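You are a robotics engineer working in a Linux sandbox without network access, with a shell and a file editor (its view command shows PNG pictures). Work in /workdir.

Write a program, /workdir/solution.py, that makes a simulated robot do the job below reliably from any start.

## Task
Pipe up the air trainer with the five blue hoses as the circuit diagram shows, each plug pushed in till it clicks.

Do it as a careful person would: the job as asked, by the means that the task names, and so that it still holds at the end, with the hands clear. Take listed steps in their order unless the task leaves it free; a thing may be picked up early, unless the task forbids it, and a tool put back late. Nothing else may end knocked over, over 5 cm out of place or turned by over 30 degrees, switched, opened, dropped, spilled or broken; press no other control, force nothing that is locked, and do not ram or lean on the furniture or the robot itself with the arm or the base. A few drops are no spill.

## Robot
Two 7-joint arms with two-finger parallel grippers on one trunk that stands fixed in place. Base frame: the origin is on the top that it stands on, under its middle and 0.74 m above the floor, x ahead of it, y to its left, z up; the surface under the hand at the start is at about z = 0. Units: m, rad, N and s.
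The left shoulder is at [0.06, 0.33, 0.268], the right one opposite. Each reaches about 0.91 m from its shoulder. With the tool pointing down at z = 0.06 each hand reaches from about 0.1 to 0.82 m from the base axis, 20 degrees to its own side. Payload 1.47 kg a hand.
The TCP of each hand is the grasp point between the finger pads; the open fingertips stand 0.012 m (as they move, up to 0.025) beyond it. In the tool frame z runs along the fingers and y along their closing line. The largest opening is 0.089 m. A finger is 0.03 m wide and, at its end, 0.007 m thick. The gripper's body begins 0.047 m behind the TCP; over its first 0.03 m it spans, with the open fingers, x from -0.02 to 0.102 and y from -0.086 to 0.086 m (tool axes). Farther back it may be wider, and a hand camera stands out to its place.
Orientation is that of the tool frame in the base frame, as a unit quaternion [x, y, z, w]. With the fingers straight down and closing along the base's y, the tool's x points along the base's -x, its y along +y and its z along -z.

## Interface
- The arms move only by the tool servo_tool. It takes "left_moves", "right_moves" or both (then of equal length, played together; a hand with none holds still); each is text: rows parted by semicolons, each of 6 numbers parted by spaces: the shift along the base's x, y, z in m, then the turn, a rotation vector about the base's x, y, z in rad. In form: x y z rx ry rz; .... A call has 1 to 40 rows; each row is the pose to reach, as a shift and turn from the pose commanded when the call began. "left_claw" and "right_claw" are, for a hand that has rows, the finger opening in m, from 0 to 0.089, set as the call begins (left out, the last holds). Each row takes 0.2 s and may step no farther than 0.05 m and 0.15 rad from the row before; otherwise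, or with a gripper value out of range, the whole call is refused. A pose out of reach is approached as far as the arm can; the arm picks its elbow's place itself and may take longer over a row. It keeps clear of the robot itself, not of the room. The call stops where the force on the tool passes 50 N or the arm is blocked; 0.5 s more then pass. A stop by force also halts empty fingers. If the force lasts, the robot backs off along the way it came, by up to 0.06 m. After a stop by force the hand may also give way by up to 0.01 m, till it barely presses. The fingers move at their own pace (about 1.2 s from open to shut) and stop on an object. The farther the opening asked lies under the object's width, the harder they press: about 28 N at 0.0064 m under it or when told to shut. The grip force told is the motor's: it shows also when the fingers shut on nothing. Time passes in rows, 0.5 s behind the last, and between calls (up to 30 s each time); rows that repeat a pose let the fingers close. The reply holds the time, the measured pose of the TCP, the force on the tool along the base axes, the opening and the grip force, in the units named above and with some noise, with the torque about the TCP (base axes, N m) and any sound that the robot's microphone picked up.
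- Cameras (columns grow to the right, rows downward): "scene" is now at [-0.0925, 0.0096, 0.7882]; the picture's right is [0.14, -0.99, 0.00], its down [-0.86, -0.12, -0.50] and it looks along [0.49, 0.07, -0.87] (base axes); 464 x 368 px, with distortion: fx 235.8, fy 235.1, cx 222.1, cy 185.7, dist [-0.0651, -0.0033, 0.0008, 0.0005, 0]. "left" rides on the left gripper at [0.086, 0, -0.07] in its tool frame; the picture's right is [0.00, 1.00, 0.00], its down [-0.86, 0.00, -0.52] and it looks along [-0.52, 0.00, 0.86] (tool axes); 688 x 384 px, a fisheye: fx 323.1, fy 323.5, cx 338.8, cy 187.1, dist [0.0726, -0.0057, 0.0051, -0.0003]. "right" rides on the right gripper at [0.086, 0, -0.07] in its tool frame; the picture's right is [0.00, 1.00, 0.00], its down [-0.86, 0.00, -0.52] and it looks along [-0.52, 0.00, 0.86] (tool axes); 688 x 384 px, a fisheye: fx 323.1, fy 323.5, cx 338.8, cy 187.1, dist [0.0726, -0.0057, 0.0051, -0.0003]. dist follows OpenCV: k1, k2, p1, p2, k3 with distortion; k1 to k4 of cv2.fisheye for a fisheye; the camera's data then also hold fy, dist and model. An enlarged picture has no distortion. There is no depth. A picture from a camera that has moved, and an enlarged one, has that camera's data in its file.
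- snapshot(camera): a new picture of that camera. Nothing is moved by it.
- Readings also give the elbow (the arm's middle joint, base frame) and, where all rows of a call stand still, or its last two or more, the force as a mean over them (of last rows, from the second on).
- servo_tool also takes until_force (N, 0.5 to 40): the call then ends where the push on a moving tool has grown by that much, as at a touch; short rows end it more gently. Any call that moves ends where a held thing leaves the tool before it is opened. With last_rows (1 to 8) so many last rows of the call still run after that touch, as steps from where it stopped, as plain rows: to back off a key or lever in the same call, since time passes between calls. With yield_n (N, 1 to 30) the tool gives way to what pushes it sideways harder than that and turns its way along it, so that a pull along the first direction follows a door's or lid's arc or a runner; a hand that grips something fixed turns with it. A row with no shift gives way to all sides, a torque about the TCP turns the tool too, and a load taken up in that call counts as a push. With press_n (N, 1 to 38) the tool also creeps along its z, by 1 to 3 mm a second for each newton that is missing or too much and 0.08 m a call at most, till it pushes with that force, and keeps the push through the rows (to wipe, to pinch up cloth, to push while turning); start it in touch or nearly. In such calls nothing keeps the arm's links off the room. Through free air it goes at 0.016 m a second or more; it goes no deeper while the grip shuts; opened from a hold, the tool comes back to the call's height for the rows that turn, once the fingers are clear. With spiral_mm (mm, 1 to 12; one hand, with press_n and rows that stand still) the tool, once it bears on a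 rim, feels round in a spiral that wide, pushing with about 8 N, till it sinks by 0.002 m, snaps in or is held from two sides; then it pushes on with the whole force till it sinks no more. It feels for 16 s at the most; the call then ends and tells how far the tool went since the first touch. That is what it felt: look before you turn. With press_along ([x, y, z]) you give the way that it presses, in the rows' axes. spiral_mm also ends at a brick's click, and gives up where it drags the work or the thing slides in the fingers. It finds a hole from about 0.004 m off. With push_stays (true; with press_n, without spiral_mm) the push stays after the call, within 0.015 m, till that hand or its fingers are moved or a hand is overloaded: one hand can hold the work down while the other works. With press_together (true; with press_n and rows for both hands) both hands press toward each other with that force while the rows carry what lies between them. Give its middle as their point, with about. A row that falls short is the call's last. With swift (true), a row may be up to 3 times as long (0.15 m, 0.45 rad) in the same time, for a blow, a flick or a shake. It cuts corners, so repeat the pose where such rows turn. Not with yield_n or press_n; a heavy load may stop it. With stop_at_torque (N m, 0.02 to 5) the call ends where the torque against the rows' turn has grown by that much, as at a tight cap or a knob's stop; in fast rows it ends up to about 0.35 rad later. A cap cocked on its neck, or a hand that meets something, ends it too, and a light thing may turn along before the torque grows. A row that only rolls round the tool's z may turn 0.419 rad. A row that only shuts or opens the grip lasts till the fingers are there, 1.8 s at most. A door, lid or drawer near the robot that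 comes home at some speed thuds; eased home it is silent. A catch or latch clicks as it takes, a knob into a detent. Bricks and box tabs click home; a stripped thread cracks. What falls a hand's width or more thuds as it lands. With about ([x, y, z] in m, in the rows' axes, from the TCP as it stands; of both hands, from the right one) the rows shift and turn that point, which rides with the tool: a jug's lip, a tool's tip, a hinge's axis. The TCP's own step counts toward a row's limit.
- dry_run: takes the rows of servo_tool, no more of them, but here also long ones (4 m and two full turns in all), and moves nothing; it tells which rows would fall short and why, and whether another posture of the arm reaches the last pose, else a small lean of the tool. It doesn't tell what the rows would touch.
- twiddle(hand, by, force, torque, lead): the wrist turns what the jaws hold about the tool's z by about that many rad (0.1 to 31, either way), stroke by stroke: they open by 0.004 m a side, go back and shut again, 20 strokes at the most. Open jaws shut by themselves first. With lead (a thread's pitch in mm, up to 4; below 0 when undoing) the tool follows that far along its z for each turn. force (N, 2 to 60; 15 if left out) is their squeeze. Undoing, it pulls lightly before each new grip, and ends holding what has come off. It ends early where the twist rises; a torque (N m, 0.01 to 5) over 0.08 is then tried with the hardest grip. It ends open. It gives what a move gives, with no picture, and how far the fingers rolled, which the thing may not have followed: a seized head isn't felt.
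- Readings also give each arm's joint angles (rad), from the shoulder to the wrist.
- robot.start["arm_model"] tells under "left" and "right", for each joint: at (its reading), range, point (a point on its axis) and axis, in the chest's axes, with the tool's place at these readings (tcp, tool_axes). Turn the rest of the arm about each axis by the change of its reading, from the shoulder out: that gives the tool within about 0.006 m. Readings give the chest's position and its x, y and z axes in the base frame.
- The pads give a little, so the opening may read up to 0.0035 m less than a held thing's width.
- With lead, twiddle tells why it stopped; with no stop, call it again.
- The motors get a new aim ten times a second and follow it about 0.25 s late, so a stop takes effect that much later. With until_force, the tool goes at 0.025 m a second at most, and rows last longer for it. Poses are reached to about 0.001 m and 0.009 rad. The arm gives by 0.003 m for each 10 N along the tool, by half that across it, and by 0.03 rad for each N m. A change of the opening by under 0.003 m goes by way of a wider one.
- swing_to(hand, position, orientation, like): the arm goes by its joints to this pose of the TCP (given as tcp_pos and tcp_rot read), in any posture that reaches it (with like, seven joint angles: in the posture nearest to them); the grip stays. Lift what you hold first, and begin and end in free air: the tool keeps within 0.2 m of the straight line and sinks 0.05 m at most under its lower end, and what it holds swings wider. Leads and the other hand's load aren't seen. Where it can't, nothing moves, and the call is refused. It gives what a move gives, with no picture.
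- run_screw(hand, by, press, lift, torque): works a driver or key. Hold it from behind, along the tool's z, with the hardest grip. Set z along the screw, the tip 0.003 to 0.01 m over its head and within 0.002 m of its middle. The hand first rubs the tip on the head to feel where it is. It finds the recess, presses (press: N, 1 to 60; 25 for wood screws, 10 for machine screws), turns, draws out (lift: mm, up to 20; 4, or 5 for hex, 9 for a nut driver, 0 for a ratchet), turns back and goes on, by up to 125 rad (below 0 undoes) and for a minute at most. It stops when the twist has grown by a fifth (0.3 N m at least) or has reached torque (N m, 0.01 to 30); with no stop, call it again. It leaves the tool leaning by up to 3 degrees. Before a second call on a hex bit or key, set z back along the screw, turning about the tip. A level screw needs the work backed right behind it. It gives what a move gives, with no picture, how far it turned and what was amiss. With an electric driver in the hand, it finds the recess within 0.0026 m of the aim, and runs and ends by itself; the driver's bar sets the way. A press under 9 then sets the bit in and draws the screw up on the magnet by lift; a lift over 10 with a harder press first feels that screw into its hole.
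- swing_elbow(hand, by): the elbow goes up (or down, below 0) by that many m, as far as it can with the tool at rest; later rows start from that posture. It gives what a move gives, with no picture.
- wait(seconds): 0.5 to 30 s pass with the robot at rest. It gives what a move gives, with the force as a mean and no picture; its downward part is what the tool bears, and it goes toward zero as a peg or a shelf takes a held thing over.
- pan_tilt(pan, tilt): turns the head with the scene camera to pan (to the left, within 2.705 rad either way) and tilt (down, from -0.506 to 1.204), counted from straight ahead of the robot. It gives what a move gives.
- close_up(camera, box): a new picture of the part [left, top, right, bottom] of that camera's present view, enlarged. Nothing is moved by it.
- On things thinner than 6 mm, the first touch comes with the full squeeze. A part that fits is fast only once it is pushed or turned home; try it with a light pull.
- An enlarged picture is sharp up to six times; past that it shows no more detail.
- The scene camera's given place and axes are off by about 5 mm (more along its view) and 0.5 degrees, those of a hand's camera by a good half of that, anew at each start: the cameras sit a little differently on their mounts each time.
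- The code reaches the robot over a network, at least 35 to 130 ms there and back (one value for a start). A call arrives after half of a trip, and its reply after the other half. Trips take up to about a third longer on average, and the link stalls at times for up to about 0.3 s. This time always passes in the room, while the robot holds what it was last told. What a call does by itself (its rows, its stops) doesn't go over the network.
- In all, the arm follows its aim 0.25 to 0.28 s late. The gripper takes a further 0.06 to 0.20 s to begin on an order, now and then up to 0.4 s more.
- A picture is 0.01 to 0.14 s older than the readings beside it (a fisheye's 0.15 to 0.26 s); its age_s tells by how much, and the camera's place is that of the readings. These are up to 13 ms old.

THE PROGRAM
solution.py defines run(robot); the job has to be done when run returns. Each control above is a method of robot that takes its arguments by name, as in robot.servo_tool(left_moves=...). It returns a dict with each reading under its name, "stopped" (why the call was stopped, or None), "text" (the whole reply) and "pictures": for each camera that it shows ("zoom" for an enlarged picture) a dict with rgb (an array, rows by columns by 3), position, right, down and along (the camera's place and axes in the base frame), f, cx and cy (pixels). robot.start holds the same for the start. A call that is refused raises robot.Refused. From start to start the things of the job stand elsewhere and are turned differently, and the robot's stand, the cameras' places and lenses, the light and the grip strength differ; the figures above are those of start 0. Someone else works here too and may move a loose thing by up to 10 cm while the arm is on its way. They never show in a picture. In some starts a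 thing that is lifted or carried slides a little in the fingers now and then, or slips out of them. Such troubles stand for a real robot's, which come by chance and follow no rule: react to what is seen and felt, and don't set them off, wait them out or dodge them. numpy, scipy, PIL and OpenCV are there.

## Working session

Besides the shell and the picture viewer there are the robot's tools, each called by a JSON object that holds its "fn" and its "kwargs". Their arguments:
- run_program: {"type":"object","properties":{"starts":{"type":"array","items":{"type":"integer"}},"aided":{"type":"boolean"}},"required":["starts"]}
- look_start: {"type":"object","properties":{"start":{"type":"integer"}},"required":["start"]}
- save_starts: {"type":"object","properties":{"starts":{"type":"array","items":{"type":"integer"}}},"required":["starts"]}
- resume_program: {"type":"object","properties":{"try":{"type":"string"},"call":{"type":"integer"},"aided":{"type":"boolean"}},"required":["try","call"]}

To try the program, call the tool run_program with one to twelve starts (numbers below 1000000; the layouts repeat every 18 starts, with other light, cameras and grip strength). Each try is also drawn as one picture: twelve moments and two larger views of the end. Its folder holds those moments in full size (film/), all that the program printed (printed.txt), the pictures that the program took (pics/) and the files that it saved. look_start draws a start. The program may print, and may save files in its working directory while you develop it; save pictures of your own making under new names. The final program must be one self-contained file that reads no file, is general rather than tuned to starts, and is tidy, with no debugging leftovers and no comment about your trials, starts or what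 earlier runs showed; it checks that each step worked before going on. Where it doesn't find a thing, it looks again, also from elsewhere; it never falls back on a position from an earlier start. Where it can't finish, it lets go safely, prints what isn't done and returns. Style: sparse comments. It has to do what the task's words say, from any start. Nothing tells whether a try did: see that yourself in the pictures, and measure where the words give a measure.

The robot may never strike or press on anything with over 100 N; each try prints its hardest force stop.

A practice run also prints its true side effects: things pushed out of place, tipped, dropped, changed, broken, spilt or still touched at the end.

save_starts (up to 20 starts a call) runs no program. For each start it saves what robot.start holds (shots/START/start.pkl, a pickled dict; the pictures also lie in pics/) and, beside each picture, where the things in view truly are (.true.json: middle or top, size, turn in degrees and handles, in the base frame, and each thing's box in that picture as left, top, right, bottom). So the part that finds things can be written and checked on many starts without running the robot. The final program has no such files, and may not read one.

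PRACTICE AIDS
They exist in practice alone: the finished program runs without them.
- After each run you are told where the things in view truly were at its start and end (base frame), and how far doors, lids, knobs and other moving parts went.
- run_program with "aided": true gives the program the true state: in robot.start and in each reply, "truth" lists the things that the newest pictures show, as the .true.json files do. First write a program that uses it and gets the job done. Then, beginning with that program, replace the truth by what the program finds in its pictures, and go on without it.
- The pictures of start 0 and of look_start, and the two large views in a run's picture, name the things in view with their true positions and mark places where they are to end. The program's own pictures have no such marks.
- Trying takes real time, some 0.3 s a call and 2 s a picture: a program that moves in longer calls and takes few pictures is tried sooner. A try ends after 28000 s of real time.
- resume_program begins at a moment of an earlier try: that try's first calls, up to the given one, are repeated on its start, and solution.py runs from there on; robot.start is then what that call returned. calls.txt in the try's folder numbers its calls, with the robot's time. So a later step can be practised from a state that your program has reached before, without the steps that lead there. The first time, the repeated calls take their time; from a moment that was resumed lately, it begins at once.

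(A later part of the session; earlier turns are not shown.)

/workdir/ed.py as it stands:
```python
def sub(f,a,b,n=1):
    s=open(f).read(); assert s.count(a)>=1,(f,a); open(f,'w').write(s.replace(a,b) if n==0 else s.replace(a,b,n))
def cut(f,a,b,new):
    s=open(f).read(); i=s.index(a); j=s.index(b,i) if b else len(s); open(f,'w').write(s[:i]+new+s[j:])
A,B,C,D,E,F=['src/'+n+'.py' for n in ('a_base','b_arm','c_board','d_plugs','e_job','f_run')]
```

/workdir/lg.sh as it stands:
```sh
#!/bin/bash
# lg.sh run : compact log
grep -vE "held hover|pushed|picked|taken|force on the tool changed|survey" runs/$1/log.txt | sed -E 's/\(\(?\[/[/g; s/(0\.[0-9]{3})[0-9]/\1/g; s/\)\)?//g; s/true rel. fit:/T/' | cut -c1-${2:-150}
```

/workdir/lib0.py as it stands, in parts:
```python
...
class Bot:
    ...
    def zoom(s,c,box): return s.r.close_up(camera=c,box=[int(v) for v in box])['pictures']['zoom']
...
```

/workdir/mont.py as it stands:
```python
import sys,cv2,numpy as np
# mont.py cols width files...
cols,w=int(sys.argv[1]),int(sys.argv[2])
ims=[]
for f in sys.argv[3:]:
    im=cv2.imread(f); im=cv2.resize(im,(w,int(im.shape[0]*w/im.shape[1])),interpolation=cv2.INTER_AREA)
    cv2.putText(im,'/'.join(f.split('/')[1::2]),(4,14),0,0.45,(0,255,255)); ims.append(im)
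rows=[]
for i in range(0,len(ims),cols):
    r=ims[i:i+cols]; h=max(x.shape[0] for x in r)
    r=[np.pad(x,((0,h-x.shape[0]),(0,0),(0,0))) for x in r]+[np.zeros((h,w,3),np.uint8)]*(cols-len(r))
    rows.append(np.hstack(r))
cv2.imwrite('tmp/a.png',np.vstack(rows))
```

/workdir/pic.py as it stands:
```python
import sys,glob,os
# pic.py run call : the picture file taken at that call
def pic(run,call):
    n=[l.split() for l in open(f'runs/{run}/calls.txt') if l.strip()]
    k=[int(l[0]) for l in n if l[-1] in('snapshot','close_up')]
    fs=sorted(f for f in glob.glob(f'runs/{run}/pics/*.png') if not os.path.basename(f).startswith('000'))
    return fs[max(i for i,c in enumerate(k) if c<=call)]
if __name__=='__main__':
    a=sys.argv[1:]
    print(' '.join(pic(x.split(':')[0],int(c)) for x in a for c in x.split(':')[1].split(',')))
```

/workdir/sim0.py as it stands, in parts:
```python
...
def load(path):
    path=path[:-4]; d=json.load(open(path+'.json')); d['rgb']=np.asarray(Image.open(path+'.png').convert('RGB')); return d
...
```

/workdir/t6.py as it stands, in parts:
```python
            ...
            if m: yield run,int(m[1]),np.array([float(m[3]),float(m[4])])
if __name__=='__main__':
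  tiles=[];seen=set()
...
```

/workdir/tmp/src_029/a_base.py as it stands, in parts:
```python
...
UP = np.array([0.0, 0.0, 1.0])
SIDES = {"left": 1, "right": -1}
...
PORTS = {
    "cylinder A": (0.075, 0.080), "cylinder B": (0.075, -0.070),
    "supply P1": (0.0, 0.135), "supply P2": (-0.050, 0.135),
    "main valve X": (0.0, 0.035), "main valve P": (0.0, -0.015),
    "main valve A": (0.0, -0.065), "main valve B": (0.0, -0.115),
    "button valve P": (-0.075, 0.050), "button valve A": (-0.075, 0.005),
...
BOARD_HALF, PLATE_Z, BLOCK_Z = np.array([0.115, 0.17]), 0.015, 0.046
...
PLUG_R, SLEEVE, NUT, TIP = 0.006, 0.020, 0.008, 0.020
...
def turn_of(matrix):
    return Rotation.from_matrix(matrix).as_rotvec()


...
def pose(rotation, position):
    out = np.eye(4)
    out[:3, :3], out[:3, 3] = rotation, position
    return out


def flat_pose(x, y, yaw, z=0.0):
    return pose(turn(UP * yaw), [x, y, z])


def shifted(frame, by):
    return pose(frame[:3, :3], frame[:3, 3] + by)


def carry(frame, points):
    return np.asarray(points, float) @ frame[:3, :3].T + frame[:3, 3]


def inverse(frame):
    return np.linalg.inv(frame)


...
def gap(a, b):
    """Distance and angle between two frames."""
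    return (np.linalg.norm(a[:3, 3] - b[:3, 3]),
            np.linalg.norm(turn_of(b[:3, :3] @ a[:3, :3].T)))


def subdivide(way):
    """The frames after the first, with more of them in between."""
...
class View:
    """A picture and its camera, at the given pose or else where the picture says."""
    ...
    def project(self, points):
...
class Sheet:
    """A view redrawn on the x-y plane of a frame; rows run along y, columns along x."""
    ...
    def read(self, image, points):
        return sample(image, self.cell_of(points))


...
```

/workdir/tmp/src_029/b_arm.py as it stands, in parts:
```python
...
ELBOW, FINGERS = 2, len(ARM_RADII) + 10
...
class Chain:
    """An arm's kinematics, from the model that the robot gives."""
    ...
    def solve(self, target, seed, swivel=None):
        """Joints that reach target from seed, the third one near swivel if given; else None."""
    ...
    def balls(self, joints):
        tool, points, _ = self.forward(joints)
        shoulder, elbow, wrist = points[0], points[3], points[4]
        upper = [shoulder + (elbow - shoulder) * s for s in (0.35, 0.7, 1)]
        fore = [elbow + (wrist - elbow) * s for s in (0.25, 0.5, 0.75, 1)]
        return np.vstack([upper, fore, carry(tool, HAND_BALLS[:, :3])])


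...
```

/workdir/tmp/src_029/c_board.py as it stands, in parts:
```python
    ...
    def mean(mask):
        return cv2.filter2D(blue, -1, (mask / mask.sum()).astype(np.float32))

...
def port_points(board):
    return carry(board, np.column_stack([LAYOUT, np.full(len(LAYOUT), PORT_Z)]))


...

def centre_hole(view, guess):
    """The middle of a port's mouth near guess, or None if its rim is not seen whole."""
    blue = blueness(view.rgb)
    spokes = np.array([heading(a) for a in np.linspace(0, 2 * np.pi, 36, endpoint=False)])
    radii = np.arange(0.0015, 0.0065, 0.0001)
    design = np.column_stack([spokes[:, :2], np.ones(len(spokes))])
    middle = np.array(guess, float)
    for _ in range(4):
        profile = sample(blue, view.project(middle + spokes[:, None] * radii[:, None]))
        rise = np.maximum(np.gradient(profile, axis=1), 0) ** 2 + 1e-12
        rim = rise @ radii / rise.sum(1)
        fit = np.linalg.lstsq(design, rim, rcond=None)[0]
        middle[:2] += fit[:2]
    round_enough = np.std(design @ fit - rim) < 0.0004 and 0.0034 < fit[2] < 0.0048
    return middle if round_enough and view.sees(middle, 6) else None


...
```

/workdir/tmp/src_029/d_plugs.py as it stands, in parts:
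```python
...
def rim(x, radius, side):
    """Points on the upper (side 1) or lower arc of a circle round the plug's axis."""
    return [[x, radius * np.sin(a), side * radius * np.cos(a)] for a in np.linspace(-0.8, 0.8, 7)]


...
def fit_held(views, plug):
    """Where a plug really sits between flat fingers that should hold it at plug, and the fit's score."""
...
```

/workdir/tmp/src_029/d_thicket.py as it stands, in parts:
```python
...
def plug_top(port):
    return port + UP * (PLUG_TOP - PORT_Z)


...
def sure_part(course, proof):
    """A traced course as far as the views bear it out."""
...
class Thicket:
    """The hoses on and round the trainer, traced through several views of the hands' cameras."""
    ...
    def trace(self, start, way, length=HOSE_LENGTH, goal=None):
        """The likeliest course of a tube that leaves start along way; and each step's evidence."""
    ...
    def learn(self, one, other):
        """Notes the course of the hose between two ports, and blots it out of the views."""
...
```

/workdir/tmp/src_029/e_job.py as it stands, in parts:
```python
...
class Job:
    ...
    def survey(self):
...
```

```bash
cd /workdir && cat > t19.py <<'EOF'
exec(open('sim0.py').read())
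np.set_printoptions(precision=2,suppress=True,linewidth=220)
data,model,ca,cp=pickle.load(open('runs/030_start36/drift.pkl','rb'))
ch={n:Chain(model[n],pose(np.array(ca).T,cp)) for n in SIDES}
if __name__=='__main__':
  for i in range(0,len(data),2):
    n,q0,p0,to,step,rest,q1,el,st=data[i]; q2=data[i+1][6]
    c=ch[n]; q=q0
    for f in subdivide([p0,to]): q=c.solve(f,q)
    e=lambda q:c.balls(q)[ELBOW]
    print(n[0],step,f"{gap(p0,to)[0]:.2f}",q0[:3],q0[6:],'pred',q[:3],'act',q1[:3],'rest',q2[:3],'dE',((e(q1)-e(q))*100).round(0),((e(q2)-e(q1))*100).round(0),'model',((e(q1)-el)*100).round(0),st or '')
EOF
python3 t19.py
```

```text
l 0.01 0.07 [ 0.11 -1.04  0.02] [0.96] pred [ 0.11 -1.13  0.01] act [ 0.1  -1.13  0.02] rest [ 0.1  -1.13  0.01] dE [-0. -0. -0.] [ 0. -0.  0.] model [ 0. -0. -0.] 
l 0.04 0.17 [-1.18  0.33  1.03] [0.99] pred [-1.29  0.14  1.15] act [-1.29  0.13  1.15] rest [-1.28  0.14  1.15] dE [-0. -0.  0.] [ 0.  0. -0.] model [ 0.  0. -0.] 
l 0.04 0.10 [-0.39 -0.16  0.59] [-1.59] pred [-0.4  -0.02  0.62] act [-0.38 -0.02  0.6 ] rest [-0.38 -0.03  0.6 ] dE [0. 0. 0.] [-0. -0.  0.] model [ 0. -0.  0.] 
l 0.04 0.24 [ 0.59 -0.2   0.08] [2.52] pred [ 0.59 -0.28  0.07] act [ 0.61 -0.29  0.06] rest [ 0.61 -0.28  0.06] dE [ 0.  0. -0.] [ 0. -0.  0.] model [-0.  0.  0.] 
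l 0.01 0.23 [0.07 0.05 0.34] [0.47] pred [ 0.13 -0.48  0.35] act [ 0.14 -0.47  0.34] rest [ 0.14 -0.47  0.34] dE [0. 0. 0.] [0. 0. 0.] model [ 0. -0.  0.] 
l 0.01 0.38 [-0.01 -0.82  0.56] [-2.14] pred [-0.01  0.57  0.75] act [0.02 0.56 0.67] rest [0.02 0.56 0.67] dE [-0. -0.  0.] [-0.  0.  0.] model [ 0. -0. -0.] 
l 0.01 0.05 [-1.52 -0.36  1.3 ] [-1.59] pred [-1.55 -0.36  1.37] act [-1.55 -0.35  1.37] rest [-1.55 -0.35  1.37] dE [0. 0. 0.] [-0. -0. -0.] model [ 0. -0. -0.] 
l 0.01 0.31 [ 0.98  0.31 -0.55] [0.96] pred [ 0.79 -0.05 -0.81] act [ 0.72 -0.04 -0.74] rest [ 0.72 -0.05 -0.74] dE [ 0. -0. -0.] [-0.  0.  0.] model [ 0. -0.  0.] 
l 0.04 0.22 [ 0.34 -0.49  0.01] [1.77] pred [ 0.34 -0.5   0.01] act [ 0.31 -0.5   0.04] rest [ 0.31 -0.5   0.04] dE [-0. -0. -0.] [0. 0. 0.] model [-0. -0.  0.] 
l 0.01 0.26 [ 0.66 -0.71  0.  ] [-0.72] pred [ 0.59 -0.11 -0.32] act [ 0.56 -0.11 -0.29] rest [ 0.56 -0.11 -0.29] dE [ 0. -0.  0.] [-0.  0.  0.] model [ 0. -0. -0.] 
l 0.04 0.10 [-0.16 -1.02  0.  ] [-0.49] pred [-0.16 -1.18  0.  ] act [-0.15 -1.18  0.  ] rest [-0.16 -1.18  0.  ] dE [0. 0. 0.] [-0. -0. -0.] model [-0. -0. -0.] 
l 0.04 0.07 [ 0.79 -0.35 -0.  ] [-1.19] pred [ 0.79 -0.34 -0.  ] act [ 0.78 -0.34  0.  ] rest [ 0.78 -0.34  0.  ] dE [ 0. -0.  0.] [0. 0. 0.] model [-0.  0. -0.] 
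l 0.01 0.09 [ 1.64 -0.58 -1.04] [0.78] pred [ 1.8  -0.44 -1.1 ] act [ 1.78 -0.43 -1.09] rest [ 1.78 -0.43 -1.09] dE [-0. -0.  0.] [-0. -0.  0.] model [ 0.  0. -1.] 
l 0.04 0.21 [-0.04 -0.19 -0.01] [-1.09] pred [-0.12 -0.84 -0.12] act [-0.12 -0.84 -0.12] rest [-0.12 -0.83 -0.13] dE [-0. -0. -0.] [0. 0. 0.] model [0. 0. 0.] 
l 0.01 0.00 [ 1.23  0.76 -1.41] [0.49] pred [ 1.22  0.76 -1.41] act [ 1.22  0.76 -1.41] rest [ 1.22  0.76 -1.41] dE [ 0. -0. -0.] [0. 0. 0.] model [ 0. -0. -0.] 
l 0.01 0.12 [ 0.03 -0.5  -0.02] [-0.83] pred [ 0.03 -0.47 -0.01] act [ 0.03 -0.47 -0.02] rest [ 0.03 -0.47 -0.02] dE [-0.  0. -0.] [0. 0. 0.] model [-0. -0. -0.] 
l 0.04 0.04 [ 0.78 -0.32 -0.59] [-2.51] pred [ 0.81 -0.23 -0.57] act [ 0.81 -0.23 -0.56] rest [ 0.81 -0.24 -0.56] dE [-0. -0.  0.] [-0.  0. -0.] model [-0.  0. -0.] 
l 0.04 0.17 [0.05 0.14 0.53] [-0.44] pred [0.03 0.27 0.49] act [0.04 0.26 0.48] rest [0.04 0.28 0.48] dE [-0.  0.  0.] [ 0. -0. -0.] model [0. 0. 0.] 
l 0.01 0.19 [ 0.9  -0.09 -1.05] [0.03] pred [ 0.85 -0.42 -0.81] act [ 0.8  -0.4  -0.78] rest [ 0.79 -0.4  -0.77] dE [-0. -1.  0.] [-0.  0. -0.] model [ 0. -0.  0.] 
l 0.04 0.19 [ 0.27 -0.32 -0.  ] [0.74] pred [ 0.27 -0.3  -0.  ] act [ 0.25 -0.3   0.01] rest [ 0.26 -0.3   0.01] dE [-0. -0. -0.] [ 0. -0.  0.] model [-0. -0.  0.] 
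l 0.04 0.14 [ 1.41 -0.23 -1.4 ] [2.16] pred [ 1.47 -0.13 -1.21] act [ 1.49 -0.13 -1.22] rest [ 1.49 -0.13 -1.22] dE [ 0.  0. -0.] [-0.  0. -0.] model [-0. -0.  0.] 
l 0.04 0.38 [ 0.51 -1.03 -0.5 ] [1.33] pred [ 0.93  0.03 -0.89] act [ 0.83  0.04 -0.79] rest [ 0.83  0.04 -0.79] dE [ 0. -0. -0.] [0. 0. 0.] model [-0. -0. -0.] 
l 0.04 0.05 [ 0.69 -0.23 -0.03] [-0.51] pred [ 0.69 -0.22 -0.03] act [ 0.69 -0.22 -0.02] rest [ 0.69 -0.23 -0.02] dE [-0. -0.  0.] [-0.  0. -0.] model [ 0. -0. -0.] 
l 0.01 0.11 [ 1.33 -0.38 -1.32] [-0.52] pred [ 1.44 -0.3  -1.39] act [ 1.43 -0.29 -1.38] rest [ 1.44 -0.29 -1.39] dE [-0. -0.  0.] [ 0. -0.  0.] model [ 0.  0. -0.] 
l 0.01 0.23 [-0.2  -0.39  0.01] [1.41] pred [-0.17  0.05  0.06] act [-0.17  0.06  0.05] rest [-0.17  0.05  0.05] dE [ 0. -0. -0.] [-0. -0.  0.] model [ 0. -0. -0.] 
l 0.01 0.05 [ 0.83 -0.2  -1.06] [-1.57] pred [ 0.84 -0.19 -1.04] act [ 0.83 -0.18 -1.03] rest [ 0.83 -0.19 -1.03] dE [ 0. -0.  0.] [-0.  0. -0.] model [ 0. -0.  0.] 
l 0.01 0.29 [ 0.58 -0.19 -0.01] [0.12] pred [ 0.35 -0.81 -0.34] act [ 0.33 -0.8  -0.33] rest [ 0.33 -0.81 -0.33] dE [ 0. -1.  0.] [-0. -0. -0.] model [0. 0. 0.] 
l 0.01 0.00 [-0.43 -0.4  -0.01] [0.21] pred [-0.43 -0.4  -0.01] act [-0.43 -0.4  -0.01] rest [-0.42 -0.4  -0.01] dE [0. 0. 0.] [-0. -0. -0.] model [-0.  0.  0.] 
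l 0.01 0.26 [-1.91 -0.81  0.8 ] [1.06] pred [-1.83 -1.01  1.19] act [-1.83 -1.    1.19] rest [-1.83 -1.    1.19] dE [-0.  0.  0.] [ 0. -0. -0.] model [0. 0. 0.] 
l 0.01 0.20 [-0.72  0.24  0.55] [0.48] pred [-0.78  0.19  0.53] act [-0.74  0.19  0.49] rest [-0.74  0.18  0.49] dE [ 0. -0.  0.] [-0. -0.  0.] model [ 0. -0.  0.] 
r 0.01 0.15 [0.27 0.05 0.06] [-1.67] pred [ 0.2  -0.38 -0.03] act [ 0.26 -0.38 -0.07] rest [ 0.26 -0.39 -0.08] dE [ 0. -1. -0.] [-0. -0. -0.] model [-0. -0. -0.] 
r 0.01 0.26 [-0.56 -0.81 -0.  ] [2.08] pred [-0.37 -0.71  0.52] act [-0.37 -0.71  0.52] rest [-0.38 -0.7   0.52] dE [-0.  0. -0.] [ 0. -0.  0.] model [0. 0. 0.] 
r 0.04 0.04 [ 1.15  0.53 -1.36] [0.58] pred [ 1.13  0.56 -1.31] act [ 1.13  0.56 -1.3 ] rest [ 1.12  0.56 -1.3 ] dE [-0. -0.  0.] [ 0. -0.  0.] model [-0.  0.  0.] 
r 0.01 0.08 [ 1.91 -1.07 -1.13] [2.7] pred [ 1.94 -1.08 -1.36] act [ 1.94 -1.08 -1.35] rest [ 1.94 -1.08 -1.36] dE [ 0. -0. -0.] [-0. -0. -0.] model [-0. -0.  0.] 
r 0.01 0.06 [ 0.27  0.28 -0.01] [-0.27] pred [ 0.27  0.36 -0.01] act [ 0.27  0.35 -0.01] rest [ 0.27  0.36 -0.01] dE [-0. -0.  0.] [ 0.  0. -0.] model [ 0.  0. -0.] 
r 0.04 0.32 [ 0.49  0.12 -0.59] [-2.3] pred [ 0.17 -1.13 -0.46] act [ 0.17 -1.14 -0.45] rest [ 0.17 -1.13 -0.45] dE [-0.  0. -0.] [ 0. -0.  0.] model [ 0.  0. -0.] 
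r 0.04 0.15 [-1.85 -0.76  0.85] [-2.03] pred [-1.78 -0.91  1.09] act [-1.78 -0.91  1.09] rest [-1.79 -0.91  1.09] dE [ 0.  0. -0.] [ 0. -0.  0.] model [ 0. -0.  0.] 
r 0.04 0.18 [-0.21 -0.22  0.6 ] [2.35] pred [-0.15 -0.24  0.75] act [-0.14 -0.24  0.74] rest [-0.14 -0.24  0.73] dE [ 0. -0.  0.] [-0. -0.  0.] model [-0.  0.  0.] 
r 0.04 0.18 [ 1.02  0.15 -1.34] [-0.1] pred [ 0.95  0.28 -1.24] act [ 0.94  0.27 -1.23] rest [ 0.94  0.27 -1.23] dE [-0. -0.  0.] [-0. -0.  0.] model [-0. -0.  0.] 
r 0.01 0.39 [ 1.45 -0.65 -0.55] [-0.24] pred [ 1.03 -1.22 -1.09] act [ 1.02 -1.21 -1.09] rest [ 1.02 -1.21 -1.09] dE [-0.  0.  0.] [-0.  0. -0.] model [-0. -0.  0.] 
r 0.04 0.03 [ 0.28 -0.38  0.  ] [0.04] pred [ 0.28 -0.41  0.  ] act [ 0.28 -0.41  0.  ] rest [ 0.28 -0.41  0.01] dE [-0. -0. -0.] [0. 0. 0.] model [ 0. -0.  0.] 
r 0.01 0.03 [ 1.08 -0.73 -0.98] [0.42] pred [ 1.07 -0.76 -1.01] act [ 1.06 -0.75 -1.  ] rest [ 1.06 -0.75 -1.  ] dE [-0.  0.  0.] [-0.  0.  0.] model [ 0. -0.  0.] 
```

```bash
cd /workdir && echo 38; bash lg.sh 029_start38 175 | grep -vE "snap|^#[0-9]+ held" | sed -n '1,75p' | cut -c1-175
```

```text
38
#36 scan left 288 [0.417 0.456], 148, 69, 1, [0.398 0.426], 148, 69, 0, [0.251 0.536], 152, 69, 0, [0.234 0.503], 152, 69, 0
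#40 scan right 374 [0.203 -0.515], 174, 69, 0, [0.198 -0.551], 175, 69, 0, [0.193 -0.433], -149, 42, 0, [0.497 -0.291], 54, 69, 0, [0.175 -0.402], -149, 18, 0, [0.526 -0.312],
#44 pick right [0.198 -0.551] [0.199 -0.550], 171.621, False
#49 approach left supply P2 1.1 0.25 0. 0.067
#76 insert supply P2 True [0.000 0.000 0.008] [0. 0.2 0.1]
#82 loose end (0.025
#86 pick left [0.329 0.361] [0.329 0.362], 75.9561, False
#110 insert button valve P True [0.000 0. 0.006] [0.5 -0.2 0.7]
#119 scan left 281 [0.418 0.456], 148, 69, 1, [0.235 0.504], 152, 69, 0, [0.252 0.536], 152, 69, 0, [0.398 0.426], 147, 69, 0
#123 scan right 256 [0.193 -0.434], -149, 42, 0, [0.526 -0.312], 55, 69, 0, [0.496 -0.292], 55, 69, 0, [0.174 -0.403], -149, 18, 0
#123 pinch Loose right [0.416 -0.446 0.024] [0. 0. -1.] 0.05 0.186
#131 lane [0.59 -0.474 0.] 90. 0.09
#142 scan right 258 [0.629 -0.483], -89, 69, 0, [0.519 -0.468], -99, 69, 0, [0.175 -0.402], -149, 18, 0, [0.193 -0.434], -149, 42, 0
#146 pick right [0.629 -0.483] [0.630 -0.483], -90.074, False
#150 approach left main valve X 1.5 0.28 0. 0.067
#174 insert main valve X True [0.000 0.000 0.008] [0.1 0.3 1.2]
#180 loose end (0.012
#184 pick left [0.337 0.300] [0.336 0.298], 95.3037, False
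#207 INJECT second [0.282 0.026 0.150]
#210 TROUBLE injected
#219 loose end (0.359
#222 loose end (
#254 inspect 10  set(
#254 traced 31 [0.238 0.125 0.101] [-0.767 0.743 -35.1581], 0, 90.
#254 pinch Strand left [0.243 0.126 0.125] [0. 0. -1.] 3.8532 0.220
#300 inspect 10  set(
#300 traced 34 [0.238 0.125 0.090] [-0.898 0.625 -23.4424], 2, 90.
#300 pinch Strand left [0.247 0.122 0.128] [0. 0. -1.] 3.65 0.220
#307     swing_to 638.8 None (heard: pop
#307 lay beside left -1.4 0.049
#347 inspect 10 OUT {'main valve X', 'button valve P', 'supply P2'}
#350 scan left 279 [0.418 0.456], 147, 69, 1, [0.399 0.426], 147, 69, 0, [0.252 0.535], 152, 69, 0, [0.235 0.504], 152, 69, 0
#354 scan right 121 [0.193 -0.433], -149, 42, 0, [0.174 -0.403], -149, 18, 0
#354 pinch Loose right [0.336 -0.349 0.024] [0. 0. -1.] 1.2 0.171
#362 lane [0.44 -0.324 0.] 270. 0.09
#373 scan right 156 [0.431 -0.321], 77, 69, 0, [0.510 -0.358], 69, 69, 0
#377 pick right [0.431 -0.321] [0.431 -0.320], 78.843, False
#381 approach left supply P2 1. 0.25 0. 0.067
#406 insert supply P2 False [0.000 0.001 -0.038] [3.5 2.5 7.8]
#413 loose end (0.008
#417 pick left [0.367 0.333] [0.367 0.336], 84.1988, False
#445 insert button valve P False [-0.000 0.001 -0.020] [-0.7 -2. 7.1]
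#484 inspect 10 OUT {'button valve P', 'supply P2'}
#484 stray (39, [0.351 -0.024 0.089], [0.285 -0.009 0.052]
#484 pinch Strand left [0.282 0.018 0.086] [0. 0. -1.] 0.907 0.230
#492 lane [0.35 0.305 0.] 90. 0.076
#493     swing_to 1087.4 None (heard: pop
#504 scan right 0 (
#508 scan left 499 [0.251 0.536], 152, 69, 0, [0.236 0.503], 151, 69, 0, [0.417 0.456], 147, 69, 1, [0.400 0.426], 144, 68, 1, [0.225 0.328], -170, 69, 0, [0.369 0.479], 10, 6
#512 pick left [0.236 0.503] [0.236 0.502], 151.0789, False
#516 approach right button valve P 1.1 0.25 -0.35 0.057
#531 TROUBLE the right hand has no free way to [0.34 0.26 0.53]
#532 lane [0.26 -0.474 0.] 60. 0.09
#575 inspect 10  set(
#578 scan right 104 [0.264 -0.487], -119, 27, 0, [0.417 -0.227], 97, 24, 0
#582 scan left 347 [0.416 0.456], 149, 69, 0, [0.400 0.426], 144, 68, 0, [0.299 0.449], 74, 70, 1, [0.225 0.325], -155, 70, 0
#586 pick left [0.416 0.456] [0.417 0.454], 149.3648, False
#590 approach right button valve P 1.2 0.25 -0.35 0.059
#607 TROUBLE the right hand has no free way to [0.31 0.27 0.53]
#608 lane [0.38 -0.474 0.] 30. 0.09
#622 scan left 206 [0.225 0.325], -156, 70, 0, [0.299 0.449], 74, 70, 1
#626 scan right 280 [0.264 -0.486], -119, 27, 0, [0.417 -0.227], 96, 24, 0, [0.451 -0.415], 165, 75, 0, [0.632 -0.325], 9, 73, 0
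#630 pick right [0.264 -0.486] [0.264 -0.485], -120.569, False
#634 approach left supply P2 0.9 0.28 0. 0.07
#659 insert supply P2 False [0.001 0. -0.038] [-2.5 -1. 8.5]
#666 loose end (0.029
#670 pick left [0.384 0.305] [0.383 0.304], -50.385, False
#696 insert button valve P False [0.001 0.000 -0.039] [-2. 1.8 5.]
#706 scan left 198 [0.225 0.324], -156, 70, 0, [0.299 0.448], 73, 70, 1
#710 scan right 161 [0.450 -0.415], 165, 75, 0, [0.631 -0.326], 9, 73, 0
#710 pinch Loose right [0.627 -0.477 0.024] [0. 0. -1.] 1. 0.191
#715 TROUBLE the right fingers missed the hose
#724 scan left 207 [0.225 0.325], -156, 70, 0, [0.299 0.449], 74, 70, 1
#728 scan right 174 [0.448 -0.413], 165, 74, 0, [0.629 -0.321], 4, 72, 0
#728 pinch Loose right [0.642 -0.464 0.024] [0. 0. -1.] 0. 0.191
```

```bash
cd /workdir && echo 42; grep -B14 "did not pass" runs/029_start42/log.txt | cut -c1-200; echo 40;  grep -B9 "did not click" runs/029_start40/log.txt | cut -c1-200; echo 41; sed -n '/#762/,/#833/p' runs/029_start41/log.txt | cut -c1-200
```

```text
42
#293 inspect 10  set()
#293 traced 64 [0.3383 -0.1701 0.0336] ([-36.3247 -24.8727 -8.6277], 85, 90.)
#293 pinch Strand right [0.3257 -0.1583 0.0653] [0.2672 -0.1263 -0.9553] 1.6025 0.0689
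#298 picked 0.0027 0.0008 [0.425 -0.4982 0.3125]
#302 lay beside right 1.4 0.2114
#312 loose end (0.0832)
#316 pick left [0.3764 0.1714] (([0.3739 0.1721], -13.524, False))
#319 picked 0.0104 0.0006 [0.2513 -0.4964 -0.]
#327 held before [-5.2981 0. 2.1453] 11.9733 1.1406 true rel. fit: ([7.3848 0.2714 0.661], 119, 48.2162)
#331 taken 0. [0.1165 -0.1801 0.0171]
#337 held before [-4.7487 0. 2.0342] 10.1264 1.1238 true rel. fit: ([7.0819 0.3827 0.7671], 119, 50.0632)
#343 taken 0. [-0.0831 -0.7135 -0.5688]
#349 held before [-5.3597 0. 1.7387] 12.2288 1.1443 true rel. fit: ([7.3877 0.2833 1.4024], 119, 47.9608)
#355 taken 0. [0.1148 -0.2552 -0.0111]
#356 TROUBLE the plug did not pass from hand to hand
40
#827 loose end (0.0252, 0.3172)
#832 pick left [0.4242 0.1129] (([0.4224 0.1094], 77.5949, False))
#835 picked 0.0119 0.003 [1.3194 1.9197 -0.1]
#843 held before [0.1333 0. -0.8937] 13.1208 1.5494 true rel. fit: ([1.7224 -0.378 2.009], 50, 47.0384)
#849 taken 0.0119 [-0.9321 0.0135 -0.726]
#858     servo_tool 1924.5 stopped in row 6 (right hand): the force on the tool changed by as muc ()
#858 pushed main valve A [0.0017 0.0004 0.0216]
#859     servo_tool 1927.2 stopped in row 4 (right hand): it sank and bears again, or is held fro ()
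#859 insert main valve A False [0.002 0.0003 0.0122] [-1. -0.5 1.5]
#860 TROUBLE the plug did not click into main valve A
41
#762 loose end (0.007)
#766 pick right [0.4071 -0.2997] (([0.4083 -0.3004], -33.6311, False))
#768     servo_tool 1741.4 stopped in row 8 (right hand): the force on the tool changed by as muc ()
#769 picked 0.0119 0.0009 [0.403 -0.8088 -0.4]
#777 held before [-1.8462 -0. -1.265] 0.2098 1.7726 true rel. fit: ([0.5682 0.1819 0.8062], 61, 60.138)
#781 taken 0.0118 [0.0363 0.0595 -0.3569]
#791     servo_tool 1780.5 stopped in row 9 (left hand): the force on the tool changed by as much (heard: snap)
#791 pushed cylinder A [0.0003 -0.0006 0.0089]
#792     servo_tool 1782.2 stopped in row 5 (left hand): the force on the tool changed by as much ()
#792 insert cylinder A True [0.0004 -0.0006 0.0089] [-1.3 0.9 1.1]
#801 scan left 1 ()
#805 scan right 141 (([0.3708 -0.4069], -37, 6, 0), ([0.4732 -0.3881], 36, 63, 0))
#809 pick right [0.3708 -0.4069] (([0.3733 -0.4077], -35.7404, False))
#812 picked 0.0118 0.0006 [0.5194 0.672 -0.]
#813 approach left main valve B -0.4 0.22 -0.35 0.0528
#820 held before [-2.3077 -0. -1.116] -0.2098 1.7714 true rel. fit: ([0.1305 0.5278 0.2002], 61, 60.4505)
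#826 taken 0.0121 [-0.0758 -0.518 -0.7569]
#830 refused swing_to it found no way there; nothing moved
#832 refused swing_to it found no way there; nothing moved
#832 TROUBLE the left hand has no free way to [ 0.42 -0.24  0.53]
#833 lane [0.53 0.3987 0.] 210. 0.09
```

```bash
cd /workdir && cat > t20.py <<'EOF'
import sys
exec(open('sim0.py').read())
rows=[]
for f in sys.argv[1:]:
    d=pickle.load(open(f,'rb')); row=[]
    seen,score=fit_held([View(*v) for v in d['views']],d['plug']); rel=inverse(d['plug'])@seen
    print(f,(rel[:3,3]*1000).round(1),np.degrees(turn_of(rel[:3,:3])[1]).round(1),round(score,2))
    for v in d['views']:
        v=View(*v); im=v.rgb.copy()
        for p,col in ((d['plug'],(255,255,0)),(seen,(255,0,0))):
            for x in (TIP,NUT,0,-SLEEVE):
                for uv in v.project(carry(p,rim(x,0.002 if x==TIP else 0.006,1))): cv2.circle(im,tuple(int(u) for u in np.round(uv)),1,col,-1)
        row.append(cv2.resize(im,(480,480)))
    rows.append(np.hstack(row))
Image.fromarray(np.vstack(rows)).save('tmp/a.png')
EOF
python3 t20.py runs/029_start42/hand_0327_before.pkl runs/029_start40/hand_0843_before.pkl; cat runs/029*/log.txt runs/027*/log.txt | grep "held before" | sed -E 's/[][(),]/ /g' | awk '{printf "%.1f %.1f %.0f %.2f | %.1f %.1f %.1f %d %.0f\n",$4,$6,$7,$8,$12,$13,$14,$15,$16}' | sort -k4 -n | head -24; cat runs/029*/log.txt runs/027*/log.txt | grep -c "held before"
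```

```text
runs/029_start42/hand_0327_before.pkl [-5.3  0.   2.1] 12.0 1.14
runs/029_start40/hand_0843_before.pkl [ 0.1  0.  -0.9] 13.1 1.55
-1.7 -5.3 -12 1.00 | 2.3 0.2 0.7 106 72
-4.7 2.0 10 1.12 | 7.1 0.4 0.8 119 50
-5.3 2.1 12 1.14 | 7.4 0.3 0.7 119 48
-5.4 1.7 12 1.14 | 7.4 0.3 1.4 119 48
-3.8 -3.0 -3 1.25 | -0.4 0.6 0.1 62 63
0.2 -0.0 -0 1.31 | -0.2 0.3 0.0 60 60
3.7 -0.3 16 1.35 | 1.4 0.4 1.5 47 44
3.7 1.8 16 1.38 | -0.1 0.4 -0.1 44 44
0.8 -1.1 14 1.40 | 1.1 0.5 2.0 48 46
0.9 -1.6 11 1.46 | 1.3 0.4 2.3 52 49
1.8 -0.9 15 1.47 | 0.7 0.1 1.5 50 45
1.2 0.1 0 1.51 | 0.1 -0.1 -0.2 60 60
-0.5 -2.1 10 1.52 | 2.5 -0.3 2.4 53 50
2.0 0.7 15 1.52 | -0.5 -0.0 -0.0 44 45
1.0 -0.7 4 1.54 | -0.4 -0.3 0.1 57 57
0.1 -0.9 13 1.55 | 1.7 -0.4 2.0 50 47
0.5 0.7 11 1.55 | 0.1 -0.4 -0.1 50 49
-0.2 -0.7 -0 1.56 | -0.1 -0.1 0.2 61 60
-1.1 -0.5 -0 1.56 | 0.0 0.2 -0.4 60 60
0.7 1.2 -0 1.56 | 0.0 0.6 -0.5 61 61
-0.5 -1.0 1 1.57 | -0.8 0.1 0.4 60 59
0.8 -0.9 1 1.57 | 0.8 0.1 0.1 60 59
-2.0 -1.0 1 1.58 | 0.2 0.5 -0.0 60 59
0.3 -0.1 2 1.58 | -0.0 -0.2 -0.1 58 58
185
```

View /workdir/tmp/a.png

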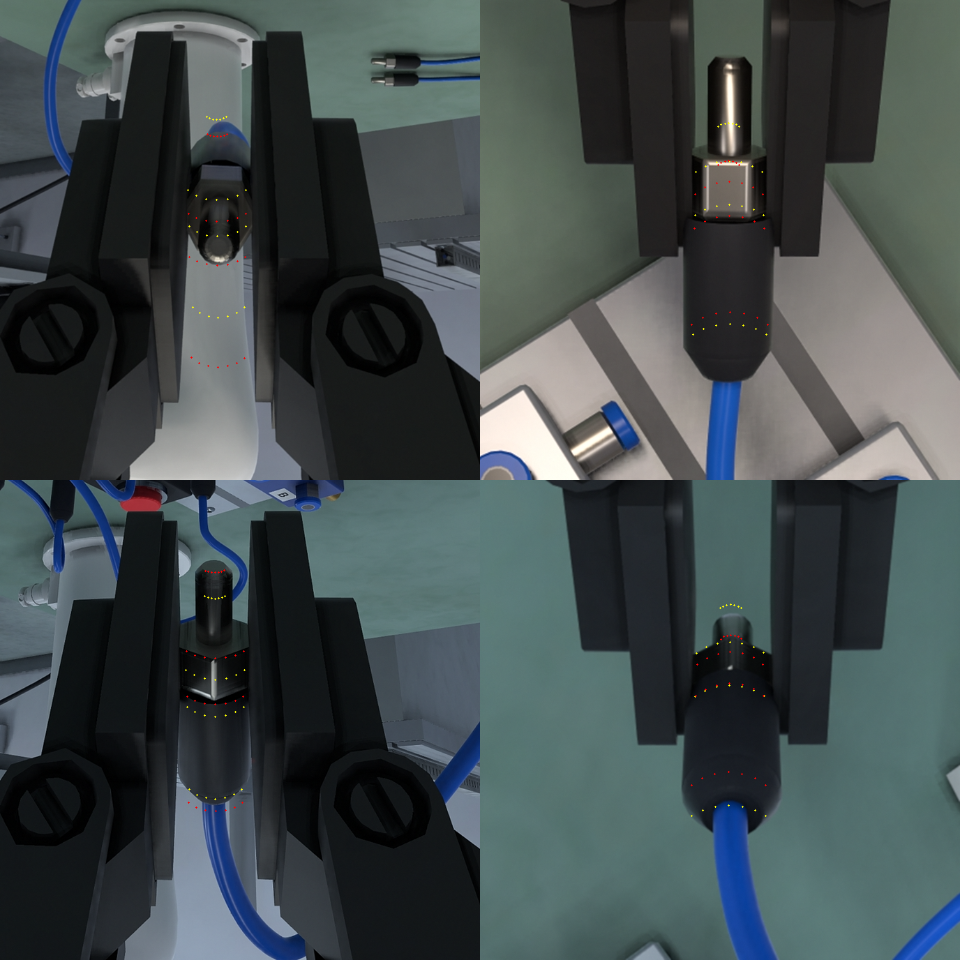

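```bash
cd /workdir && grep -E "pick (left|right) \[[^]]*\] \(\)" runs/02[3-9]*/log.txt | head; ls runs/029_start38/pics | grep -E "scene|zoom" | grep png | head -60 | xargs; python3 - <<'EOF'
import json,glob
for f in sorted(glob.glob('runs/029_start38/pics/*zoom.json')):
    d=json.load(open(f))
    if d['position'][2]>0.7: print(f[-14:],end=' ')
EOF
```

```text
runs/027_start19/log.txt:#161 pick right [0.223 -0.5262] ()
runs/027_start23/log.txt:#49 pick right [0.4313 -0.6179] ()
runs/029_start38/log.txt:#881 pick left [0.2995 0.4494] ()
runs/029_start38/log.txt:#931 pick left [0.5266 0.3537] ()
runs/029_start41/log.txt:#60 pick right [0.427 -0.6175] ()
000_scene.png 004_scene.png 008_scene.png 009_scene.png 010_zoom.png 011_scene.png 012_zoom.png 016_zoom.png 020_zoom.png 023_zoom.png 029_zoom.png 033_zoom.png 036_zoom.png 039_scene.png 040_zoom.png 055_zoom.png 069_zoom.png 071_zoom.png 1003_zoom.png 1030_zoom.png 1040_zoom.png 1042_zoom.png 1062_scene.png 1063_zoom.png 1074_zoom.png 1083_zoom.png 1085_zoom.png 108_zoom.png 1148_scene.png 1149_zoom.png 119_zoom.png 1210_zoom.png 1219_zoom.png 121_zoom.png 1221_zoom.png 1284_scene.png 1285_zoom.png 1331_scene.png 1332_zoom.png 1378_scene.png 1379_zoom.png 1424_scene.png 1425_zoom.png 142_scene.png 1436_zoom.png 143_zoom.png 1445_zoom.png 1447_zoom.png 1477_zoom.png 1497_scene.png 1498_zoom.png 1537_scene.png 1538_zoom.png 1585_scene.png 1586_zoom.png 1636_scene.png 1637_zoom.png 178_zoom.png 188_zoom.png 190_zoom.png
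/010_zoom.json /012_zoom.json /040_zoom.json 1063_zoom.json 1149_zoom.json 1285_zoom.json 1332_zoom.json 1379_zoom.json 1425_zoom.json /143_zoom.json 1498_zoom.json 1538_zoom.json 1586_zoom.json 1637_zoom.json /255_zoom.json /311_zoom.json /361_zoom.json /505_zoom.json /600_zoom.json /678_zoom.json /764_zoom.json /782_zoom.json /800_zoom.json /818_zoom.json /875_zoom.json /984_zoom.json 
```

```bash
cd /workdir && cat > /tmp/e.py <<'EOF'
exec(open('ed.py').read())
sub(C,'''def centre_hole(view, guess):''','''def track_board(first, then, view, board):
    """The trainer's pose in view, near board, from a first view in which it stood at then; or None."""
    def picture(view, frame, more, cell):
        return Sheet(view, shifted(frame, UP * 0.035), BOARD_HALF - 0.01 + more, cell).rgb

    for cell, reach, sweep in ((0.002, 0.12, 0.5), (0.0005, 0.005, 0.03)):
        pattern, fits = picture(first, then, 0, cell), []
        for yaw in np.linspace(-sweep, sweep, 31):
            frame = board @ flat_pose(0, 0, yaw)
            scores = cv2.matchTemplate(picture(view, frame, reach, cell), pattern, cv2.TM_CCOEFF_NORMED)
            _, score, _, place = cv2.minMaxLoc(scores)
            fits.append((score, frame @ flat_pose(*np.array(place) * cell - reach, 0)))
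        score, board = max(fits, key=lambda fit: fit[0])
    dbg("track", score, (board - then)[:2, 3], gap(board, then)[1])
    return board if score > 0.6 else None


def centre_hole(view, guess):''')
EOF
python3 /tmp/e.py; cat > t21.py <<'EOF'
import sys
exec(open('sim0.py').read())
np.set_printoptions(precision=4,suppress=True)
def dbg(*a): print(*[np.round(x,4) if not isinstance(x,str) else x for x in a[1:]],end=' | ')
for run in sys.argv[1:]:
    b=pickle.load(open(f'runs/{run}/survey.pkl','rb'))['board']
    fs=sorted([f for f in glob.glob(f'runs/{run}/pics/*zoom.json') if json.load(open(f))['position'][2]>0.7],key=lambda f:int(f.split('/')[-1].split('_')[0]))[2:]
    vs=[View(load(f[:-5]+'.png')) for f in fs]
    t=time.time(); print(run)
    for v in vs[1:][:9]+vs[-1:]: track_board(vs[0],b,v,b)
    print(time.time()-t)
EOF
python3 t21.py 029_start38 029_start41 027_start3 027_start12; python3 mont.py 2 640 runs/029_start38/pics/{040,311,361,1637}_zoom.png
```

```text
029_start38
0.9732 [0. 0.] 0.0 | 0.9428 [0. 0.] 0.0 | 0.9404 [0. 0.] 0.0 | 0.9089 [ 0.0428 -0.0664] 0.008 | 0.8973 [ 0.0428 -0.0664] 0.008 | 0.8229 [0.0829 0.0576] 0.506 | 0.8231 [0.0829 0.0576] 0.506 | 0.8224 [0.0829 0.0576] 0.506 | 0.8225 [0.0829 0.0576] 0.506 | 0.8074 [0.0829 0.0576] 0.506 | 61.8006157875061
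029_start41
0.9534 [ 0. -0.] 0.0 | 0.9729 [ 0. -0.] 0.0 | 0.9453 [ 0. -0.] 0.0 | 0.9533 [ 0. -0.] 0.0 | 0.9185 [ 0. -0.] 0.0 | 0.8902 [ 0. -0.] 0.0 | 0.9007 [ 0. -0.] 0.0 | 0.9011 [ 0. -0.] 0.0 | 0.8939 [ 0. -0.] 0.0 | 0.8919 [ 0. -0.] 0.0 | 60.10631537437439
027_start3
1.1444091796875e-05
027_start12
9.298324584960938e-06
```

View /workdir/tmp/a.png

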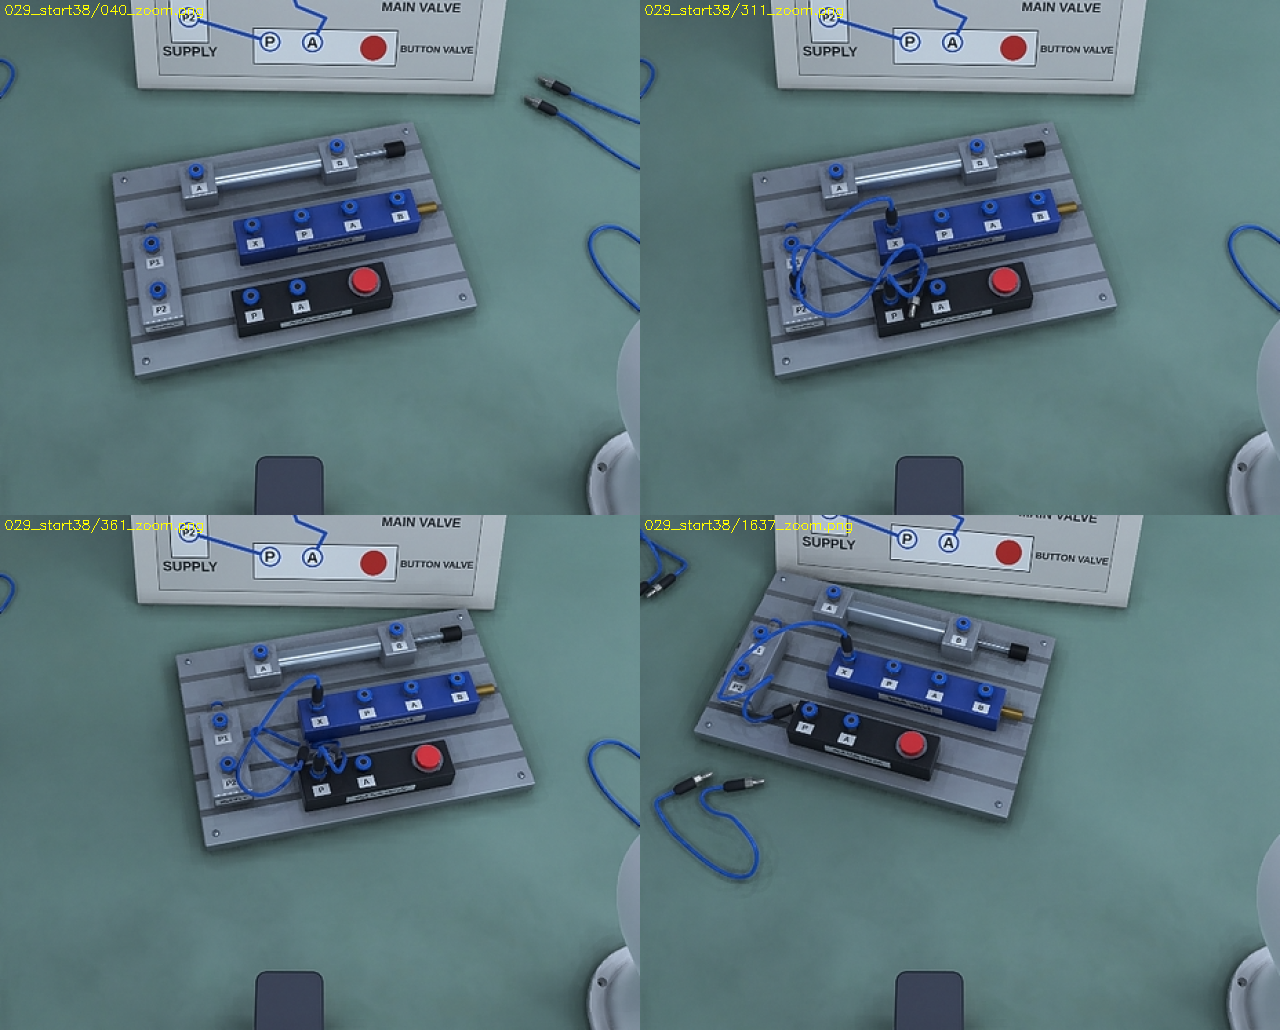

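```bash
cd /workdir && for d in runs/029*; do echo -n "${d:14}: "; grep -E "traced|INJECT|lay beside|pinch (S|L)|insert|out of reach" $d/log.txt | sed -n '/INJECT second/,$p' | awk '{ if($2=="traced") printf "t%s ",$3; else if($2=="INJECT") printf "INJ-%s ",$3; else if($2=="lay") printf "LAY "; else if($2=="pinch") printf "p%s%.0f ",substr($3,1,1),$NF*100; else if($2=="insert") printf "ins "; else printf "X "}' | cut -c1-330; echo; done
```

```text
36: 
37: INJ-second t69 pS12 t68 pS12 t69 pS10 t39 pS19 t69 pS6 t68 pS12 t67 pS15 t64 pS14 t69 pS14 t49 pS15 t49 pS15 t49 pS15 t50 pS15 t65 pS15 t64 pS16 t69 pS10 t67 pS11 t4 X t3 X t69 pS11 t64 pS12 

38: INJ-second t31 pS22 t34 pS22 LAY pL17 ins ins pS23 ins ins pL19 pL19 pL19 ins pS17 pL19 ins pS16 ins pS19 pS19 pS16 ins pL6 pS19 pS20 pS19 

39: INJ-second t69 X t68 pS19 t68 pS5 t69 pS12 t63 pS7 t4 X t4 X t5 X t5 X t5 X t5 X t4 X t4 X t5 X t5 X t5 X t4 X t4 X t4 X t5 X t5 X 

40: 
41: INJ-second t69 pS9 LAY t69 pS5 LAY pL6 LAY ins ins ins INJ-first pS22 pL21 ins ins ins t67 pS6 t68 pL14 pL10 t66 pS10 t67 pS11 t65 pS9 t65 pS9 t66 pS10 t7 X t67 pS10 t7 X t66 pS14 t10 X t11 X t11 X t10 X 

42: INJ-second t67 pS7 LAY t64 pS7 LAY LAY ins pL21 ins INJ-silent pL19 ins INJ-second t69 pS7 LAY ins t66 pS12 LAY pL7 t65 pS6 t5 X t5 X t5 X t5 X t5 X t6 X t5 X t5 X t5 X t5 X t5 X t5 X t5 X t5 X t5 X 

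43: 
44: INJ-second t64 pS9 LAY t66 pS9 t69 pS7 LAY pL6 LAY t26 X t26 X t28 X t26 X t23 X t28 X t27 X t23 X t28 X t28 X t23 X t24 X t27 X t27 X t28 X t25 X t27 X t27 X t28 X t27 X 

45: INJ-second t69 pL7 t69 pS6 t69 pS7 t69 pS8 t61 pS13 t62 pS8 t62 pS8 t63 pS7 t63 pS7 t63 pS12 t58 pS12 t62 pS9 t58 pS10 t58 pS11 t59 pS9 t58 pS11 t61 pS9 t58 pS11 t59 pS10 t58 pS11 t59 pS9 t57 pS12 t59 pS12 

46: INJ-second t68 pS22 pL6 t68 pS9 t68 pS8 t69 pS9 t66 pS9 t67 pS10 t67 pS9 t69 pS11 t68 pS9 t69 pS11 t69 pS9 t69 pS11 t69 pS9 t69 pS11 t69 pS11 t69 pS9 t68 pS9 t69 pS9 t63 pS10 t66 pS10 t68 pS9 t62 pS9 

47: INJ-second t43 X t43 X t42 X t43 X t43 X t42 X t42 X t42 X t42 X t43 X t42 X t42 X t42 X t41 X t43 X t43 X t42 X t42 X t44 X t42 X t42 X t42 X 
```

```bash
cd /workdir && cat > t22.py <<'EOF'
import sys
exec(open('sim0.py').read())
np.set_printoptions(precision=2,suppress=True,linewidth=250)
rows=[]
for f in sys.argv[1:]:
    d=pickle.load(open(f,'rb')); views=[View(*v) for v in d['views']]
    ports=dict(zip(PORTS,port_points(d['board'])))
    th=Thicket(views)
    for a,b in d['wiring']:
        if {a,b}<=d['plugged']: th.learn(ports[a],ports[b])
    c,p=th.trace(plug_top(ports[d['anchor']]),UP)
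    print(f[9:],d['anchor'],len(sure_part(c,p)),''.join(str(min(int(x*10),9)) for x in p),c[-1],[t['centre'] for t in d['truth'] if t['name']=='hose plug' and abs(t['centre'][2]-0.066)>0.004 and np.linalg.norm(np.array(t['centre'])-d['board'][:3,3])<0.35])
    row=[]
    for v in [views[i] for i in (1,2,3,-3)]:
        mid=v.project([c.mean(0)])[0]; M=np.array([[2.4,0,190-2.4*mid[0]],[0,2.4,190-2.4*mid[1]]])
        im=cv2.warpAffine(v.rgb,M,(380,380),flags=cv2.INTER_CUBIC)
        for pts,col in ((th.known,(255,0,0)),(c,(255,255,0))):
            for x in v.project(pts)*2.4+M[:,2]: cv2.circle(im,tuple(int(y) for y in np.round(x)),1,col,-1)
        row.append(im)
    rows.append(np.hstack(row))
Image.fromarray(np.vstack(rows)).save('tmp/a.png')
EOF
f(){ n=$(grep -m1 -E "traced $2 " runs/029_start$1/log.txt | cut -d' ' -f1 | tr -d '#'); printf "runs/029_start$1/views_%04d.pkl " $n; }; python3 t22.py $(f 36 5; f 39 4; f 42 5; f 44 26; f 38 31)
```

```text
start36/views_0280.pkl supply P2 5 56542221000000000000000000000000010000000000000000000000000000000000 [0.31 0.11 0.38] [[0.261, 0.321, 0.008]]
start39/views_0454.pkl supply P2 4 66521101111100010000101101000000000000000000000000000000000000000000 [ 0.39 -0.01  0.35] [[0.223, 0.079, 0.029]]
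start42/views_0872.pkl supply P1 5 23551000000011100000000010000000000000000000000000000000000000000000 [0.24 0.01 0.4 ] [[0.306, 0.131, 0.013]]
start44/views_0428.pkl main valve X 26 23444555556655544444332222211100122100111222223444344211111222232100 [ 0.28 -0.13  0.  ] [[0.266, -0.152, 0.008]]
start38/views_0254.pkl main valve X 31 44346677777777776657665567765612210101221000000000000000000000000000 [ 0.2   0.13 -0.08] [[0.231, 0.015, 0.052]]
```

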